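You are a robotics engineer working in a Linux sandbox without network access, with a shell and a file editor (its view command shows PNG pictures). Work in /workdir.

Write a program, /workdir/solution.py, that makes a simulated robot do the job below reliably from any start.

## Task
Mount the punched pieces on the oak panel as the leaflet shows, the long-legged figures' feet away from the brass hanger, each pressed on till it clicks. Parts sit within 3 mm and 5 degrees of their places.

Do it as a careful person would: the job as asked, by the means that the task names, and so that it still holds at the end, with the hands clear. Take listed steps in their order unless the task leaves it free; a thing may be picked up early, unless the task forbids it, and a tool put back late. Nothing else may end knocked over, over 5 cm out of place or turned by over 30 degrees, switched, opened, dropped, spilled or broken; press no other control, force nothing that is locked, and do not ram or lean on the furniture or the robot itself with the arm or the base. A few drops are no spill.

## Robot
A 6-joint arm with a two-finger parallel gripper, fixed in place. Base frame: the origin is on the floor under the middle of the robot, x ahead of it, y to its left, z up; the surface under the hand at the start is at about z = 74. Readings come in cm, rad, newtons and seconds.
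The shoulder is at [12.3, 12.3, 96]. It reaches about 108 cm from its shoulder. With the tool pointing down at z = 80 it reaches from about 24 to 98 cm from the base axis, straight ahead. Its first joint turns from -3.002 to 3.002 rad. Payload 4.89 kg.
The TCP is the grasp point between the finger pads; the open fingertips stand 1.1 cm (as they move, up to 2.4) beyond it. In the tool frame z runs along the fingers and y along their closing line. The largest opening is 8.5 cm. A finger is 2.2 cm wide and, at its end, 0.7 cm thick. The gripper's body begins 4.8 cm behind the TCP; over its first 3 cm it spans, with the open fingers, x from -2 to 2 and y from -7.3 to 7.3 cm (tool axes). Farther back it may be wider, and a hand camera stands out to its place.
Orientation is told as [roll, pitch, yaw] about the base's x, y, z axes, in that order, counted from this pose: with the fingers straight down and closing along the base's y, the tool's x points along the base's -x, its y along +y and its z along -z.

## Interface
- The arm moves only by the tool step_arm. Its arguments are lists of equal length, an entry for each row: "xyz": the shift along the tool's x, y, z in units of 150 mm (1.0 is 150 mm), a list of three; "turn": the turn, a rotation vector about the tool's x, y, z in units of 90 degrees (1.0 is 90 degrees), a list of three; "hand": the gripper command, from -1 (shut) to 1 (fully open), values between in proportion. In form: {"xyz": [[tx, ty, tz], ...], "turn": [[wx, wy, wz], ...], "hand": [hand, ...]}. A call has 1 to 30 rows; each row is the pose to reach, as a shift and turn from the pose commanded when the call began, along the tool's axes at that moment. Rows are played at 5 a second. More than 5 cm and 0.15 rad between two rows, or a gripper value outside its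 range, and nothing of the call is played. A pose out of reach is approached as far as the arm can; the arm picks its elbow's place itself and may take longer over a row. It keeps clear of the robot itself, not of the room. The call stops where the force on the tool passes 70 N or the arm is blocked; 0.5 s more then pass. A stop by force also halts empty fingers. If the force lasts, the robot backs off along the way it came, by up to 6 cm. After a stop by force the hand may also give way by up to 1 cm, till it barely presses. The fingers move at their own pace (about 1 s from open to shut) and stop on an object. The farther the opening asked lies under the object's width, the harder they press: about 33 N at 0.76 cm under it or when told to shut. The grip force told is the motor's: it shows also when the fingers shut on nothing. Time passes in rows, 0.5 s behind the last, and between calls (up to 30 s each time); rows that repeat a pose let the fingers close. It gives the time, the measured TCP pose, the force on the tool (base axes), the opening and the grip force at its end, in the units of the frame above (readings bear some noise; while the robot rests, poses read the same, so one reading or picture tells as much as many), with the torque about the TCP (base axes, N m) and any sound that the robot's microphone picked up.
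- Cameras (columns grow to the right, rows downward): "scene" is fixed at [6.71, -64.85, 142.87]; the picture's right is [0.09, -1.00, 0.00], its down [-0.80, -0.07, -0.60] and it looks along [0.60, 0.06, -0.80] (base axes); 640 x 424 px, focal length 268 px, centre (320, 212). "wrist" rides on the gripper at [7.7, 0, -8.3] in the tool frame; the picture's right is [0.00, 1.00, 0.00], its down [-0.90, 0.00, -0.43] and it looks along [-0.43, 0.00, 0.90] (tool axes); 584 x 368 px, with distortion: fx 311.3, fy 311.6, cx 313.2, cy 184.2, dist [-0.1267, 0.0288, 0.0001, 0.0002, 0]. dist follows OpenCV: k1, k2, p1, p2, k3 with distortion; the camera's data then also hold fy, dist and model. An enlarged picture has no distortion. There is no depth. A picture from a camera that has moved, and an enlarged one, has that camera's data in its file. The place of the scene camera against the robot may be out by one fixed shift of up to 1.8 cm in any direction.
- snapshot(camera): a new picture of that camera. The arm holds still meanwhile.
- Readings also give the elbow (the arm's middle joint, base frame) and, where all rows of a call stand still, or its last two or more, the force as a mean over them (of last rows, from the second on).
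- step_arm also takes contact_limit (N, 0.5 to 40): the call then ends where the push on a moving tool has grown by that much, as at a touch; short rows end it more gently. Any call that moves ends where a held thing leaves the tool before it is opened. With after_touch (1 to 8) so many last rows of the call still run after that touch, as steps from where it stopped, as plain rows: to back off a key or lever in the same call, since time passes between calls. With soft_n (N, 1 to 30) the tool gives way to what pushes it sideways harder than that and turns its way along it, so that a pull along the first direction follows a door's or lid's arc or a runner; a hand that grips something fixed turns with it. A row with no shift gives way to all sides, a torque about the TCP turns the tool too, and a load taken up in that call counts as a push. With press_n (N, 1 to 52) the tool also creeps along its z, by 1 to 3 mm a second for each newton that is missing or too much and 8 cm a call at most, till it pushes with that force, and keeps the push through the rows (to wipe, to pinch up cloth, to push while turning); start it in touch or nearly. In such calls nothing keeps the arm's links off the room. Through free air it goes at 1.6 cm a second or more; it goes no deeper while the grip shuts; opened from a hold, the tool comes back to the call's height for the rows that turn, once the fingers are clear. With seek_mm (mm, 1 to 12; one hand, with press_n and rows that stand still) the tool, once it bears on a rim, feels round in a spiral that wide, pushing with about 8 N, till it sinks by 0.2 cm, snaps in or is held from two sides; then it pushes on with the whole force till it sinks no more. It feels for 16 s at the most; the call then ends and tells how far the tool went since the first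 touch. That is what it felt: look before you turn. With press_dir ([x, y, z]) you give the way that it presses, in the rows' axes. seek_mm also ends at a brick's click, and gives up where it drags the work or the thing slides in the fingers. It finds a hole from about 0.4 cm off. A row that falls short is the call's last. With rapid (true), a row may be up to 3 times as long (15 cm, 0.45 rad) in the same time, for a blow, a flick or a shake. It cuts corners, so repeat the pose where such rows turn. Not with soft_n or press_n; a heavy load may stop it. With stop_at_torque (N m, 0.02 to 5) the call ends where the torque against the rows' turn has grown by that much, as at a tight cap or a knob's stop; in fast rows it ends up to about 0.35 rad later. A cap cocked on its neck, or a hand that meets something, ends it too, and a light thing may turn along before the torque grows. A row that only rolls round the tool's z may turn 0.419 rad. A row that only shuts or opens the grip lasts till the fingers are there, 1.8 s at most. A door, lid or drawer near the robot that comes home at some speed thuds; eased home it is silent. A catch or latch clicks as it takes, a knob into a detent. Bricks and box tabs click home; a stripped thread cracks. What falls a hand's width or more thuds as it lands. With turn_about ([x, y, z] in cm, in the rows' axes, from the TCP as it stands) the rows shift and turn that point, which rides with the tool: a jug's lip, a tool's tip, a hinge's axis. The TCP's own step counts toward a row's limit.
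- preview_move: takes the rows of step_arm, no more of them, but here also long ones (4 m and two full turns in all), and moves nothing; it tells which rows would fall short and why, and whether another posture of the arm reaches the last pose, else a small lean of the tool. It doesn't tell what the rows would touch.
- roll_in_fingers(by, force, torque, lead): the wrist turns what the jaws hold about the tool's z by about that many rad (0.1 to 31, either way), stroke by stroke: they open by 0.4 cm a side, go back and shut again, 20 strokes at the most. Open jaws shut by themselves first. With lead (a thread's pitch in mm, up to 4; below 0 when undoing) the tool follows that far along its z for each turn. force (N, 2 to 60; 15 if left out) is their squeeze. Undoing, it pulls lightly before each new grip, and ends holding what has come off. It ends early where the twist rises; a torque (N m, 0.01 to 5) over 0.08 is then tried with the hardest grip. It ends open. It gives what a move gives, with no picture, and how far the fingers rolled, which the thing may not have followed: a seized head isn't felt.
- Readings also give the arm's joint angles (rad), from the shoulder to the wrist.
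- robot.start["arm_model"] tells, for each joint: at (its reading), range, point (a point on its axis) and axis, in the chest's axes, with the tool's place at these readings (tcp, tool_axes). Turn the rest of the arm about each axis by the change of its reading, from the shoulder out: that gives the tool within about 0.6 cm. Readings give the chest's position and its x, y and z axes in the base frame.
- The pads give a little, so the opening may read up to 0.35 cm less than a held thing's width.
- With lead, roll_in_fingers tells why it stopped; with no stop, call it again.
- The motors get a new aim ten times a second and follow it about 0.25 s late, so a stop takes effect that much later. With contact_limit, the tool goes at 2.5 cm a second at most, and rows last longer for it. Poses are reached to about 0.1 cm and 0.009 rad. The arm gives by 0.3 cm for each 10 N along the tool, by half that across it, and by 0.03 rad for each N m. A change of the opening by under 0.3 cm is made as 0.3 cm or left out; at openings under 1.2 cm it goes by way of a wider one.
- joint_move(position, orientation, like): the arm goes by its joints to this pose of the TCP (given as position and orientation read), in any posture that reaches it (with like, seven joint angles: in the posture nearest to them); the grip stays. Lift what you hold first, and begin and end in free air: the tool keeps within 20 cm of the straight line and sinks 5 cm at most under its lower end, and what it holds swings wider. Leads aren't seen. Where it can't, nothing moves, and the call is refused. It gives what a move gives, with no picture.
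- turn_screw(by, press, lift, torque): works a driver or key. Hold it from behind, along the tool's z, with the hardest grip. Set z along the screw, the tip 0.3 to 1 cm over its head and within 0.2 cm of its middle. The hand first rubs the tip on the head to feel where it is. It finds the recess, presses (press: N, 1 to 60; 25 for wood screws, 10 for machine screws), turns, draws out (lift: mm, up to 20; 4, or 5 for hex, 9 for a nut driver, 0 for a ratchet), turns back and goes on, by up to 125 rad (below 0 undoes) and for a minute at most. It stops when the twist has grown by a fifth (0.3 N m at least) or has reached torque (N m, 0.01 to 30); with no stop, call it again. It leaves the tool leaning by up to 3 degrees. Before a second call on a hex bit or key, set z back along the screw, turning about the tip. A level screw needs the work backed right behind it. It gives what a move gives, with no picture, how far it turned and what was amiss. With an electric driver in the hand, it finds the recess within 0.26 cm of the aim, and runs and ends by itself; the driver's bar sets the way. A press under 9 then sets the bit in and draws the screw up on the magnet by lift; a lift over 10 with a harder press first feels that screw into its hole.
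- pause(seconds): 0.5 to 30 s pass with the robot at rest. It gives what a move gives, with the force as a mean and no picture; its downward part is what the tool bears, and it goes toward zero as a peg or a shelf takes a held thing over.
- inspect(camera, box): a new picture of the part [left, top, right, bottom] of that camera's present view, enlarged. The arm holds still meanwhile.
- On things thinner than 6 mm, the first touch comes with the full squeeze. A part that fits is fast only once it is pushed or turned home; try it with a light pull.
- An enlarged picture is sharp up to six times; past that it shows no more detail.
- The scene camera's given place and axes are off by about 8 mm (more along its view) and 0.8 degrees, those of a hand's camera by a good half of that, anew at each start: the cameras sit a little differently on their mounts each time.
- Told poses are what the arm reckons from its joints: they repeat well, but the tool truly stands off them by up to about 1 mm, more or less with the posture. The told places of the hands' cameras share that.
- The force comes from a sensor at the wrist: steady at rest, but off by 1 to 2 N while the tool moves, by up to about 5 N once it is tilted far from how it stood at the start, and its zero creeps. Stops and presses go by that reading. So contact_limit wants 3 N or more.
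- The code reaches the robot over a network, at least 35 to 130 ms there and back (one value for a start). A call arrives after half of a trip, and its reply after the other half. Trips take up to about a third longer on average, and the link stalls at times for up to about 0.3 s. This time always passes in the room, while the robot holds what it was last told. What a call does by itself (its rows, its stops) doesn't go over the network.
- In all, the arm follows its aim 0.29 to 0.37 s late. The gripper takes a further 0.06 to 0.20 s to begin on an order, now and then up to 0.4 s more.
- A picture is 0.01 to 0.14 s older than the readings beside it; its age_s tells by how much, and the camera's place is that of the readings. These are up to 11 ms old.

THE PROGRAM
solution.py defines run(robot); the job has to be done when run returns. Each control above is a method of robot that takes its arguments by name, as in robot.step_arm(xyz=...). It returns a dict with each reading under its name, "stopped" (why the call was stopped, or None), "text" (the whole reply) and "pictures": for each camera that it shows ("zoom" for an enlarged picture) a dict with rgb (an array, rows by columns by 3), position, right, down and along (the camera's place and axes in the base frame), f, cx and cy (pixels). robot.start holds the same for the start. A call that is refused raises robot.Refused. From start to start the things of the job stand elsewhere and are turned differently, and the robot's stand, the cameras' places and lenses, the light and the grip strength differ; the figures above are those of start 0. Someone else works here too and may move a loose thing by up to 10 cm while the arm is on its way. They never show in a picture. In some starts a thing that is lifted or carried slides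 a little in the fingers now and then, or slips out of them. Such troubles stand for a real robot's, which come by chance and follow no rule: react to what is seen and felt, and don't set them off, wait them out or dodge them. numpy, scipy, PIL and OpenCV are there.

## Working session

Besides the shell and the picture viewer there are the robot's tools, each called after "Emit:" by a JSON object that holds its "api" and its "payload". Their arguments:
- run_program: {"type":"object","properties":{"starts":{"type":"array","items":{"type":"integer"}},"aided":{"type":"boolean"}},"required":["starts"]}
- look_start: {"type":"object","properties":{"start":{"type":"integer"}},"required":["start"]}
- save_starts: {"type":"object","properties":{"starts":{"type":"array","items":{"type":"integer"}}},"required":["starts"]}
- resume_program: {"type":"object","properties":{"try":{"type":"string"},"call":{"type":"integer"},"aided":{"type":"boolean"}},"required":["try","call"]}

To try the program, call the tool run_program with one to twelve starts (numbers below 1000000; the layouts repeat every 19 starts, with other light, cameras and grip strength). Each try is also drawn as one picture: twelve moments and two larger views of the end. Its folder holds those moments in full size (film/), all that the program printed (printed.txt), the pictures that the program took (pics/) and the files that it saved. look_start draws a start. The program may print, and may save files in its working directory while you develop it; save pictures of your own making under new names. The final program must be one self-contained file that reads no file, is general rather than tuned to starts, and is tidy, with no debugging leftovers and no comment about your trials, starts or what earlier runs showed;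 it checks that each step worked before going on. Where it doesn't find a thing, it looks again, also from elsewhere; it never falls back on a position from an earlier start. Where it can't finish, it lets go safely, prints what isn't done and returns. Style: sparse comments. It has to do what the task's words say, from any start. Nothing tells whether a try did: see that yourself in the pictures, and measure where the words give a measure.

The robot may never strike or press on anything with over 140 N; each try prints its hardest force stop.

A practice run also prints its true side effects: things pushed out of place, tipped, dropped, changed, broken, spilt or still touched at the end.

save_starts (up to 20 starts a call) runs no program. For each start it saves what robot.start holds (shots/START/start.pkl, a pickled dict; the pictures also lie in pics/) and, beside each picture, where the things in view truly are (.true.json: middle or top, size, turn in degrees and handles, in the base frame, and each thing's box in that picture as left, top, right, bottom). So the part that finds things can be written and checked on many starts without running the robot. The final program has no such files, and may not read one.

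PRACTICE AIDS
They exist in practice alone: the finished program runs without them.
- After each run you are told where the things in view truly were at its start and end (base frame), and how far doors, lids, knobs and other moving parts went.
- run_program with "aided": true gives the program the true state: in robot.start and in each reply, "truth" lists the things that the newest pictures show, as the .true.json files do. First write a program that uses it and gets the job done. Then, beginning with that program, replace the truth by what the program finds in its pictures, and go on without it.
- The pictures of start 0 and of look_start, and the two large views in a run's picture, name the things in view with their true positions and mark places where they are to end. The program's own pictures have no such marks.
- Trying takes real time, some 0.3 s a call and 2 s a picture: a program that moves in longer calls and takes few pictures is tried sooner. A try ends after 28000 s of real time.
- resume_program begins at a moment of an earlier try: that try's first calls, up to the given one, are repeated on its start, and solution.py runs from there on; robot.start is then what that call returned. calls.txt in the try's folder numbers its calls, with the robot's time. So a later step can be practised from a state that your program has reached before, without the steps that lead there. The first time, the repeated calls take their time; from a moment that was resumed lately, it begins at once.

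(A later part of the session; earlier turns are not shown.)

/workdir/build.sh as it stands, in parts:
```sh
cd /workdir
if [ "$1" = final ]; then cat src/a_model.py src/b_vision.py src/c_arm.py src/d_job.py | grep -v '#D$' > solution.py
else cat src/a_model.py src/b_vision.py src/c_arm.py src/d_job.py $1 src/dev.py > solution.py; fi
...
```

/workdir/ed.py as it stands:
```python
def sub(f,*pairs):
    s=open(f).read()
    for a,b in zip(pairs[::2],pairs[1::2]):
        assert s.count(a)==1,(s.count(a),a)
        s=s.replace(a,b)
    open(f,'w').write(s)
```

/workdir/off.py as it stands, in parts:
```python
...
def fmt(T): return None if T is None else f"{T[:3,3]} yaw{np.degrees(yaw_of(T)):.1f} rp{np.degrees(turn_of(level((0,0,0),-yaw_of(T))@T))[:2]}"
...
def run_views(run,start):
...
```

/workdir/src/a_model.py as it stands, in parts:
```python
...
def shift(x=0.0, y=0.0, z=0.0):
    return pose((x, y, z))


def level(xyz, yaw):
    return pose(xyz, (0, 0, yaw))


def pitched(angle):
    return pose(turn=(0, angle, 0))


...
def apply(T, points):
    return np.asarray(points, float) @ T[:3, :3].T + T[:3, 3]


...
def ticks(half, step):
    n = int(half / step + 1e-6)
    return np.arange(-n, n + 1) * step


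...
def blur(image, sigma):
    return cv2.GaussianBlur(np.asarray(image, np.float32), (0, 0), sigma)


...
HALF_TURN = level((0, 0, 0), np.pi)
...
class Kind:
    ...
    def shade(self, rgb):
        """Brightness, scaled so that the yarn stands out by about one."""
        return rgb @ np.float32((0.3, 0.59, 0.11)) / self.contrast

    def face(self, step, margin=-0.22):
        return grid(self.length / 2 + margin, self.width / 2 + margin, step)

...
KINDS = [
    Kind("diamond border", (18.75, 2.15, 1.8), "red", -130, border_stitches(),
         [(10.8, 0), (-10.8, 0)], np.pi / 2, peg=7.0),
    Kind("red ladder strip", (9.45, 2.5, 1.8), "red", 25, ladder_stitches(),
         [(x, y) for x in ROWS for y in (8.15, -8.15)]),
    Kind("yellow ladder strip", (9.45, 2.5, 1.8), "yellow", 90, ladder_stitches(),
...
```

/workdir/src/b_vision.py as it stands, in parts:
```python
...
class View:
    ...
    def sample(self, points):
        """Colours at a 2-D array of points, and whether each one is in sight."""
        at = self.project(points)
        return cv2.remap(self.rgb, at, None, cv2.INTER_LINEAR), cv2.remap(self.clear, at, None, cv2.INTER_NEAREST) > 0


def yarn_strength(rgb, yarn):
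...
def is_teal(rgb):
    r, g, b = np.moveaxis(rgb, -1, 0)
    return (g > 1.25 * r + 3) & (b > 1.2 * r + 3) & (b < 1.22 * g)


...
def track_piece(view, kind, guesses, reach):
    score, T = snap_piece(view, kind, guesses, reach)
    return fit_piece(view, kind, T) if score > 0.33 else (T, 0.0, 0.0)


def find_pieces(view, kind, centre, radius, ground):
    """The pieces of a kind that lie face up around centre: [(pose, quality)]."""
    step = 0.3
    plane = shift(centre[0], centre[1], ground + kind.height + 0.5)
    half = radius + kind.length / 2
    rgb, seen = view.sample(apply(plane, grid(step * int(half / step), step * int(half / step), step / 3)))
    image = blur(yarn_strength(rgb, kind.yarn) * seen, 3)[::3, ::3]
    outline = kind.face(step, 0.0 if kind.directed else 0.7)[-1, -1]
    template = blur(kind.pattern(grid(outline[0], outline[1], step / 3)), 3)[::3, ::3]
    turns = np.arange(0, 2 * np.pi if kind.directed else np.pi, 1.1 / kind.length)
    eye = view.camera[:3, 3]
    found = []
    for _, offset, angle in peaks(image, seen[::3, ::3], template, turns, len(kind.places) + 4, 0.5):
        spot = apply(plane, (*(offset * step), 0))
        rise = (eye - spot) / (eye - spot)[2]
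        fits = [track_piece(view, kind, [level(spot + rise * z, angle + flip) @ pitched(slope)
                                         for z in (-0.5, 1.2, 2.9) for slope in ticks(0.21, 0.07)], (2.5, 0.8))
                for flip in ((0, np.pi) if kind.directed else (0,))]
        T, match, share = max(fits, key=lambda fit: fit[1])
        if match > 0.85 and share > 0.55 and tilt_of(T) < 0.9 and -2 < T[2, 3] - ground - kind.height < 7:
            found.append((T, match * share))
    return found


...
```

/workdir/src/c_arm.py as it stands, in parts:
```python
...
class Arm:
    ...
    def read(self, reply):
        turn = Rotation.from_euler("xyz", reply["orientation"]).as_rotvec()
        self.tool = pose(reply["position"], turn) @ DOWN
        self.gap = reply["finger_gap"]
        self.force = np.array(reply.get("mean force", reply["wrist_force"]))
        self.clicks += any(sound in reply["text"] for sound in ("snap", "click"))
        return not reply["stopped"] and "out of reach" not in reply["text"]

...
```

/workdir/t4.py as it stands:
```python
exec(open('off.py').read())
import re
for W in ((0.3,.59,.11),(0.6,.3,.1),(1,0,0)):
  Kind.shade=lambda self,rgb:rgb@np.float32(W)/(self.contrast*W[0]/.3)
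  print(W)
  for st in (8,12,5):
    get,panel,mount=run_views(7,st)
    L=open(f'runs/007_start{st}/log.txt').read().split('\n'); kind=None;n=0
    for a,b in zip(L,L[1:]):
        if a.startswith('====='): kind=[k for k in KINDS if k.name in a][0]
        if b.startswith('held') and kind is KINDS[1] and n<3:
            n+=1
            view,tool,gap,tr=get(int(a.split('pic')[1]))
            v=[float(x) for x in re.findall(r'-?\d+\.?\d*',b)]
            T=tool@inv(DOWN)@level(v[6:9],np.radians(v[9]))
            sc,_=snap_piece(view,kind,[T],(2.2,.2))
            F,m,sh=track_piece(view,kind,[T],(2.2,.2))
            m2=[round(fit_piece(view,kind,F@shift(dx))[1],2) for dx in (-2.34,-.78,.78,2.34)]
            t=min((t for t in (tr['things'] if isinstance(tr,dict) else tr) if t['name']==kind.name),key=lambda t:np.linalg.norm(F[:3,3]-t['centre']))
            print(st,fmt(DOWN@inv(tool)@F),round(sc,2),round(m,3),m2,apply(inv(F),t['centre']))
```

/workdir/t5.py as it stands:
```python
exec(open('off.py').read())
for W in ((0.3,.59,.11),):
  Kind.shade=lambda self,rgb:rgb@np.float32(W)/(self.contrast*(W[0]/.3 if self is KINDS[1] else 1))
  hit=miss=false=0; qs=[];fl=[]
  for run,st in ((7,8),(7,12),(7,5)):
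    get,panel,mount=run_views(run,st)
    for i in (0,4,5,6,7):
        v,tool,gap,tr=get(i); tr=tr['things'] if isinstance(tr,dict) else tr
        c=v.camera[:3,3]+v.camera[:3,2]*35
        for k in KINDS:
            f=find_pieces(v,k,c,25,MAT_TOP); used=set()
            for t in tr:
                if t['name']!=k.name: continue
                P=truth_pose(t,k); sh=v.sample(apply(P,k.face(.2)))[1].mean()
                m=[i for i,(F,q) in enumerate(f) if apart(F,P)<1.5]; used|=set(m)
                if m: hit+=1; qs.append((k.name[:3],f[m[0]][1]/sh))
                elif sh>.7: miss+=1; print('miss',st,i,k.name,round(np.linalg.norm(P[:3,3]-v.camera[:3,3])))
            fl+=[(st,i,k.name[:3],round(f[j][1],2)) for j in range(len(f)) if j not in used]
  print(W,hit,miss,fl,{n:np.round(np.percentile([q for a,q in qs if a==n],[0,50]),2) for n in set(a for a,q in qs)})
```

```bash
cd /workdir && grep -v snapshot runs/010_start13/log.txt | sed 's/ o\[[^]]*\]//; s/ T\[[^]]*\]//; s/, .press_dir[^]]*\]//' | cut -c1-120
```

```text
STATE [97.1, -1.3, 75.5] 7.0 180 [2.5, 9.5, 1.8] [74.6, 76.4]
  #2 t201.9 n20  p[97.08, -1.29, 80.84] F[0.08, -0.21, 0.46] g3.8/0.1
  #3 t204.3 n8 {'contact_limit': 5} p[97.06, -1.3, 77.88] F[-0.1, -0.7, 0.6] g3.8/0.1
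  #4 t206.2 n3  p[97.07, -1.3, 77.91] F[0.01, -0.57, 0.73] g2.52/26.3
  #5 t209.5 n13  p[73.05, -3.92, 78.32] F[0.17, -0.27, 0.88] g2.52/26.8
  #6 t211.5 n6 {'contact_limit': 4} p[73.06, -4.06, 77.92] F[0.8, -0.5, 1.6] g2.52/26.3 stopped in row 6: touch
  #7 t213.2 n5 {'press_n': 10} p[73.07, -4.06, 77.91] F[-1.1, 0.01, 8.44] g2.52/26.7
  #8 t215.1 n6  p[73.97, -4.02, 77.91] F[-4.5, 0.9, 8.9] g2.52/26.9
  #9 t217.0 n6  p[74.99, -4.03, 77.9] F[-4.0, -0.3, 9.8] g2.52/26.7
  #10 t218.0 n1  p[75.0, -4.03, 77.91] F[-0.6, -1.0, 3.8] g2.52/26.5
  #11 t219.7 n3  p[74.98, -4.04, 77.81] F[-0.26, -0.59, 1.39] g4.33/0.0
  #12 t221.4 n5  p[73.89, -4.02, 77.5] F[0.6, 0.1, 0.7] g4.33/0.0
  #13 t222.9 n4  p[73.5, -3.9, 78.05] F[0.5, 0.1, 0.8] g4.33/0.0
  #16 t224.6 n4  p[72.99, -4.04, 78.91] F[-0.4, 0.0, 0.0] g4.33/0.1
STATE [74.2, -4.0, 75.5] 0.0 180 [2.5, 9.5, 1.8] [74.6, 76.4]
  #18 t226.2 n4  p[72.24, -3.97, 79.34] F[0.6, 0.0, 0.2] g4.33/0.0
STATE [74.2, -4.0, 75.5] 0.0 180 [2.5, 9.5, 1.8] [74.6, 76.4]
  #20 t227.8 n4  p[71.23, -4.06, 79.62] F[0.4, -0.5, 0.1] g4.33/0.0
STATE [74.2, -4.0, 75.5] 0.0 180 [2.5, 9.5, 1.8] [74.6, 76.4]
  #22 t229.4 n4  p[70.31, -3.97, 79.53] F[0.0, -0.2, -0.1] g4.33/0.0
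STATE [74.2, -4.0, 75.5] 0.0 180 [2.5, 9.5, 1.8] [74.6, 76.4]
  #24 t230.9 n4  p[70.24, -3.96, 85.49] F[-0.75, 0.18, 0.35] g4.33/0.1
STATE [74.2, -4.0, 75.5] 0.0 180 [2.5, 9.5, 1.8] [74.6, 76.4]
  #26 t232.3 n3  p[70.24, -3.96, 85.48] F[-0.66, 0.23, -0.08] g4.33/0.1
  #27 t234.3 n6  p[73.85, -4.03, 77.99] F[0.34, 0.11, 0.37] g4.33/0.0
  #28 t235.6 n3  p[72.98, -3.98, 77.95] F[0.7, -0.6, 0.5] g4.33/0.1
  #29 t237.1 n4  p[72.71, -4.0, 78.49] F[0.3, -0.4, 0.5] g4.33/0.1
STATE [73.6, -4.0, 75.5] 0.0 180 [2.5, 9.5, 1.8] [74.6, 76.4]
  #31 t238.7 n4  p[72.05, -4.02, 79.08] F[0.6, -0.2, -0.2] g4.33/0.1
STATE [73.5, -4.0, 75.5] 0.0 180 [2.5, 9.5, 1.8] [74.6, 76.4]
  #33 t240.2 n4  p[71.38, -4.0, 79.48] F[0.4, -0.5, 0.0] g4.33/0.1
STATE [73.5, -4.0, 75.5] 0.0 180 [2.5, 9.5, 1.8] [74.6, 76.4]
  #35 t241.8 n4  p[70.44, -4.03, 79.58] F[-0.1, -0.5, 0.7] g4.33/0.2
STATE [73.5, -4.0, 75.5] 0.0 180 [2.5, 9.5, 1.8] [74.6, 76.4]
  #37 t243.4 n4  p[69.66, -3.95, 79.49] F[0.2, -0.3, -0.3] g4.33/0.0
STATE [73.5, -4.0, 75.5] 0.0 180 [2.5, 9.5, 1.8] [74.6, 76.4]
  #39 t245.0 n4  p[69.69, -3.96, 85.48] F[-0.6, 0.1, 0.32] g4.33/0.1
STATE [73.5, -4.0, 75.5] 0.0 180 [2.5, 9.5, 1.8] [74.6, 76.4]
  #41 t246.4 n3  p[69.69, -3.96, 85.47] F[-0.52, 0.03, -0.08] g4.33/0.0
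  #42 t248.3 n6  p[73.05, -4.01, 77.07] F[0.36, -0.46, 0.32] g4.33/0.1
  #43 t249.7 n3  p[72.34, -3.96, 77.05] F[0.6, -0.5, 0.2] g4.33/0.1
  #44 t251.2 n4  p[72.15, -4.03, 77.81] F[-0.1, 0.0, 0.4] g4.33/0.0
STATE [73.0, -4.0, 75.5] 0.0 180 [2.5, 9.5, 1.8] [74.6, 76.4]
  #46 t252.8 n4  p[71.59, -3.99, 78.7] F[0.0, -0.2, 1.1] g4.33/0.1
STATE [72.5, -4.0, 75.5] 0.0 180 [2.5, 9.5, 1.8] [74.6, 76.4]
  #48 t254.4 n4  p[70.78, -4.03, 79.23] F[0.5, -0.7, 0.7] g4.33/0.1
STATE [72.5, -4.0, 75.5] 0.0 180 [2.5, 9.5, 1.8] [74.6, 76.4]
  #50 t255.9 n4  p[69.77, -3.94, 79.69] F[0.2, 0.9, 0.1] g4.33/0.0
STATE [72.5, -4.0, 75.5] 0.0 180 [2.5, 9.5, 1.8] [74.6, 76.4]
  #52 t257.5 n4  p[68.68, -4.04, 79.5] F[0.4, -0.1, 0.4] g4.33/0.1
STATE [72.5, -4.0, 75.5] 0.0 180 [2.5, 9.5, 1.8] [74.6, 76.4]
  #54 t259.1 n4  p[68.67, -4.04, 85.47] F[-0.31, 0.23, 0.53] g4.33/0.1
STATE [72.5, -4.0, 75.5] 0.0 180 [2.5, 9.5, 1.8] [74.6, 76.4]
```

```bash
cd /workdir && cat > t6.py <<'E'
exec(open('off.py').read())
get,panel,mount=run_views(8,12)
k=KINDS[1]
_fit=fit_piece;_snap=snap_piece;_peaks=peaks
def fit_piece(*a):
    r=_fit(*a); print('  fit',fmt(r[0]),r[1:]); return r
def snap_piece(*a):
    r=_snap(*a); print('  snap',fmt(r[1]),r[0]); return r
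def peaks(*a):
    r=_peaks(*a); print(r); return r
for i in (7,38):
    v,tool,gap,tr=get(i)
    print(find_pieces(v,k,(104,-3),24,74.6))
    T=level((107.6,-8.3,75.5),np.radians(13))@pitched(.157)@shift(z=.9)
    track_piece(v,k,[T],(1,1))
    rgb,_=v.sample(apply(T,k.face(.2))); print(rgb.mean((0,1)),yarn_strength(rgb,'red').mean())
E
python3 t6.py
```

```text
[(np.float64(0.8142155408859253), array([ 11, -17]), np.float64(0.3492063492063493)), (np.float64(0.6559765934944153), array([-84,  35]), np.float64(0.814814814814815))]
  snap [107.77  -8.13  76.39] yaw20.0 rp[-0.    4.01] 0.17679101
  snap [77.1   5.2  80.19] yaw46.7 rp[-0.    8.02] 0.24206117
[]
  snap [107.88  -8.36  76.37] yaw13.0 rp[0. 9.] 0.17828935
[109.43  24.88  31.1 ] 0.8080482
[(np.float64(0.8449077606201172), array([ 11, -17]), np.float64(0.3492063492063493)), (np.float64(0.5178317427635193), array([ 31, -49]), np.float64(2.9100529100529107)), (np.float64(0.5022006630897522), array([47, 43]), np.float64(3.026455026455027))]
  snap [107.8   -8.21  76.39] yaw20.0 rp[-0.    4.01] 0.25133735
  snap [108.14 -15.85  79.94] yaw166.7 rp[-0.   -4.01] 0.110393114
  snap [112.05   8.24  79.97] yaw173.4 rp[-0.   -4.01] 0.090787604
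[]
  snap [107.88  -8.36  76.37] yaw13.0 rp[0. 9.] 0.22406964
[100.23  21.83  27.79] 0.7568889
```

```bash
cd /workdir && python3 - <<'E'
from ed import sub
sub('src/a_model.py','''        """Brightness, scaled so that the yarn stands out by about one."""
        return rgb @ np.float32((0.3, 0.59, 0.11)) / self.contrast''','''        """Brightness, scaled so that the yarn stands out by about one, and capped against glare."""
        return np.minimum(rgb @ np.float32((0.3, 0.59, 0.11)) / self.contrast, 2.8)''')
E
python3 t6.py | grep -v np.float64.0.8; python3 t4.py | head -10 | cut -c1-70; python3 t5.py
```

```text
  snap [107.9   -8.47  76.39] yaw20.0 rp[-0.    4.01] 0.2900345
  snap [77.19  5.12 80.19] yaw46.7 rp[-0.    8.02] 0.21693319
[]
  snap [107.91  -8.48  76.37] yaw13.0 rp[0. 9.] 0.22654054
[109.43  24.88  31.1 ] 0.8080482
  snap [107.84  -8.33  76.39] yaw20.0 rp[-0.    4.01] 0.3545606
  fit [108.02  -8.52  76.24] yaw14.1 rp[7.7  4.46] (np.float64(0.9714161523100463), np.float64(1.0))
  snap [108.3  -14.66  79.8 ] yaw166.7 rp[0. 0.] 0.00019499879
  snap [115.2    9.57  79.67] yaw173.4 rp[ -0.   -12.03] 0.033416957
[(array([[  0.97,  -0.24,   0.11, 108.02],
       [  0.25,   0.96,  -0.11,  -8.52],
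       [ -0.08,   0.13,   0.99,  76.24],
       [  0.  ,   0.  ,   0.  ,   1.  ]]), np.float64(0.9714161523100463))]
  snap [107.91  -8.48  76.37] yaw13.0 rp[0. 9.] 0.27503592
[100.23  21.83  27.79] 0.7568889
(0.3, 0.59, 0.11)
8 [-0.17  0.05 -1.4 ] yaw0.7 rp[0.07 0.2 ] 0.6 0.964 [np.float64(0.28)
8 [-0.13  0.06 -1.54] yaw-179.5 rp[-0.22 -0.3 ] 0.57 0.95 [0.0, 0.0, n
8 [-0.13  0.04 -1.53] yaw-179.5 rp[-0.31 -0.19] 0.48 0.925 [np.float64
12 [ 0.09 -0.15 -1.43] yaw0.2 rp[-0.33  0.2 ] 0.53 0.937 [np.float64(0
12 [ 0.09 -0.19 -1.39] yaw0.2 rp[-0.03  0.31] 0.62 0.96 [0.0, np.float
12 [-0.03 -0.14 -1.52] yaw0.1 rp[-0.02 -0.11] 0.58 0.933 [np.float64(0
5 [ 0.2   0.18 -1.38] yaw-179.8 rp[ 0.22 -0.26] 0.64 0.974 [np.float64
5 [-0.02  0.19 -1.48] yaw0.0 rp[0.2  0.44] 0.64 0.974 [np.float64(0.73
5 [-0.11  0.2  -1.49] yaw0.2 rp[-0.08  0.24] 0.63 0.973 [np.float64(0.
miss 8 6 red ladder strip 52
miss 12 0 yellow ladder strip 53
miss 12 6 red ladder strip 48
miss 12 7 red ladder strip 45
miss 5 0 red ladder strip 38
(0.3, 0.59, 0.11) 71 5 [(12, 0, 'dia', np.float64(0.56))] {'hor': array([0.95, 1.  ]), 'lon': array([0.98, 0.99]), 'red': array([0.91, 0.97]), 'yel': array([0.96, 0.98]), 'dia': array([0.96, 0.99])}
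```

```bash
cd /workdir && python3 - <<'E'
from ed import sub
sub('src/b_vision.py','''        fits = [track_piece(view, kind, [level(spot + rise * z, angle + flip) @ pitched(slope)
                                         for z in (-0.5, 1.2, 2.9) for slope in ticks(0.21, 0.07)], (2.5, 0.8))
                for flip in ((0, np.pi) if kind.directed else (0,))]
        T, match, share = max(fits, key=lambda fit: fit[1])
''','''        guesses = [level(spot + rise * z, angle + skew / kind.length) @ pitched(slope)
                   for z in (-0.5, 1.2, 2.9) for slope in ticks(0.21, 0.07) for skew in (-0.7, 0, 0.7)]
        T, match, share = track_either_way(view, kind, guesses, (2.5, 0.8))
''','''def find_pieces(''','''def track_either_way(view, kind, guesses, reach):
    ways = (np.eye(4), HALF_TURN) if kind.directed else (np.eye(4),)
    return max((track_piece(view, kind, [T @ way for T in guesses], reach) for way in ways), key=lambda fit: fit[1])


def find_pieces(''','match > 0.85 and share > 0.55','match > 0.88 and share > 0.6')
E
time python3 t5.py; grep -A2 'left the' runs/007_start8/log.txt | grep snap
cat > t7.py <<'E'
exec(open('off.py').read())
out=[]
for run,st,i in ((7,8,49),(7,8,57),(8,13,44),(8,12,38),(8,2,36),(8,10,30)):
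    get,panel,mount=run_views(run,st)
    v,tool,gap,tr=get(i)
    rgb=blur(v.rgb,.6); r,g,b=np.moveaxis(rgb,-1,0)
    v0=get(0)[0]; G=np.median(v0.rgb[is_teal(v0.rgb)][:,1]); print(G,np.median(v.rgb[is_teal(v.rgb)][:,1]))
    felt=(g<.55*G)&(rgb.max(-1)-rgb.min(-1)<.17*G)
    o=v.rgb.copy(); o[felt]=(255,0,255); o[yarn_strength(rgb,'red')>.3]=(255,255,0); o[v.clear==0]*=.5
    out.append(o)
Image.fromarray(np.uint8(np.vstack([np.hstack(out[:3]),np.hstack(out[3:])]))).save('pics/v.png')
E
python3 t7.py
```

```text
miss 8 6 red ladder strip 52
miss 12 0 yellow ladder strip 53
miss 12 6 red ladder strip 48
miss 12 7 diamond border 34
(0.3, 0.59, 0.11) 69 4 [(12, 7, 'dia', np.float64(0.96))] {'lon': array([0.98, 0.99]), 'yel': array([0.96, 0.98]), 'hor': array([0.95, 1.  ]), 'red': array([0.91, 0.96]), 'dia': array([0.97, 0.99])}
  #160 snapshot pic46
  #197 snapshot pic57
138.0 163.0
138.0 154.0
145.0 147.0
151.0 149.0
181.0 183.0
120.0 143.0
real	1m16.063s
user	1m43.558s
sys	0m0.663s
```

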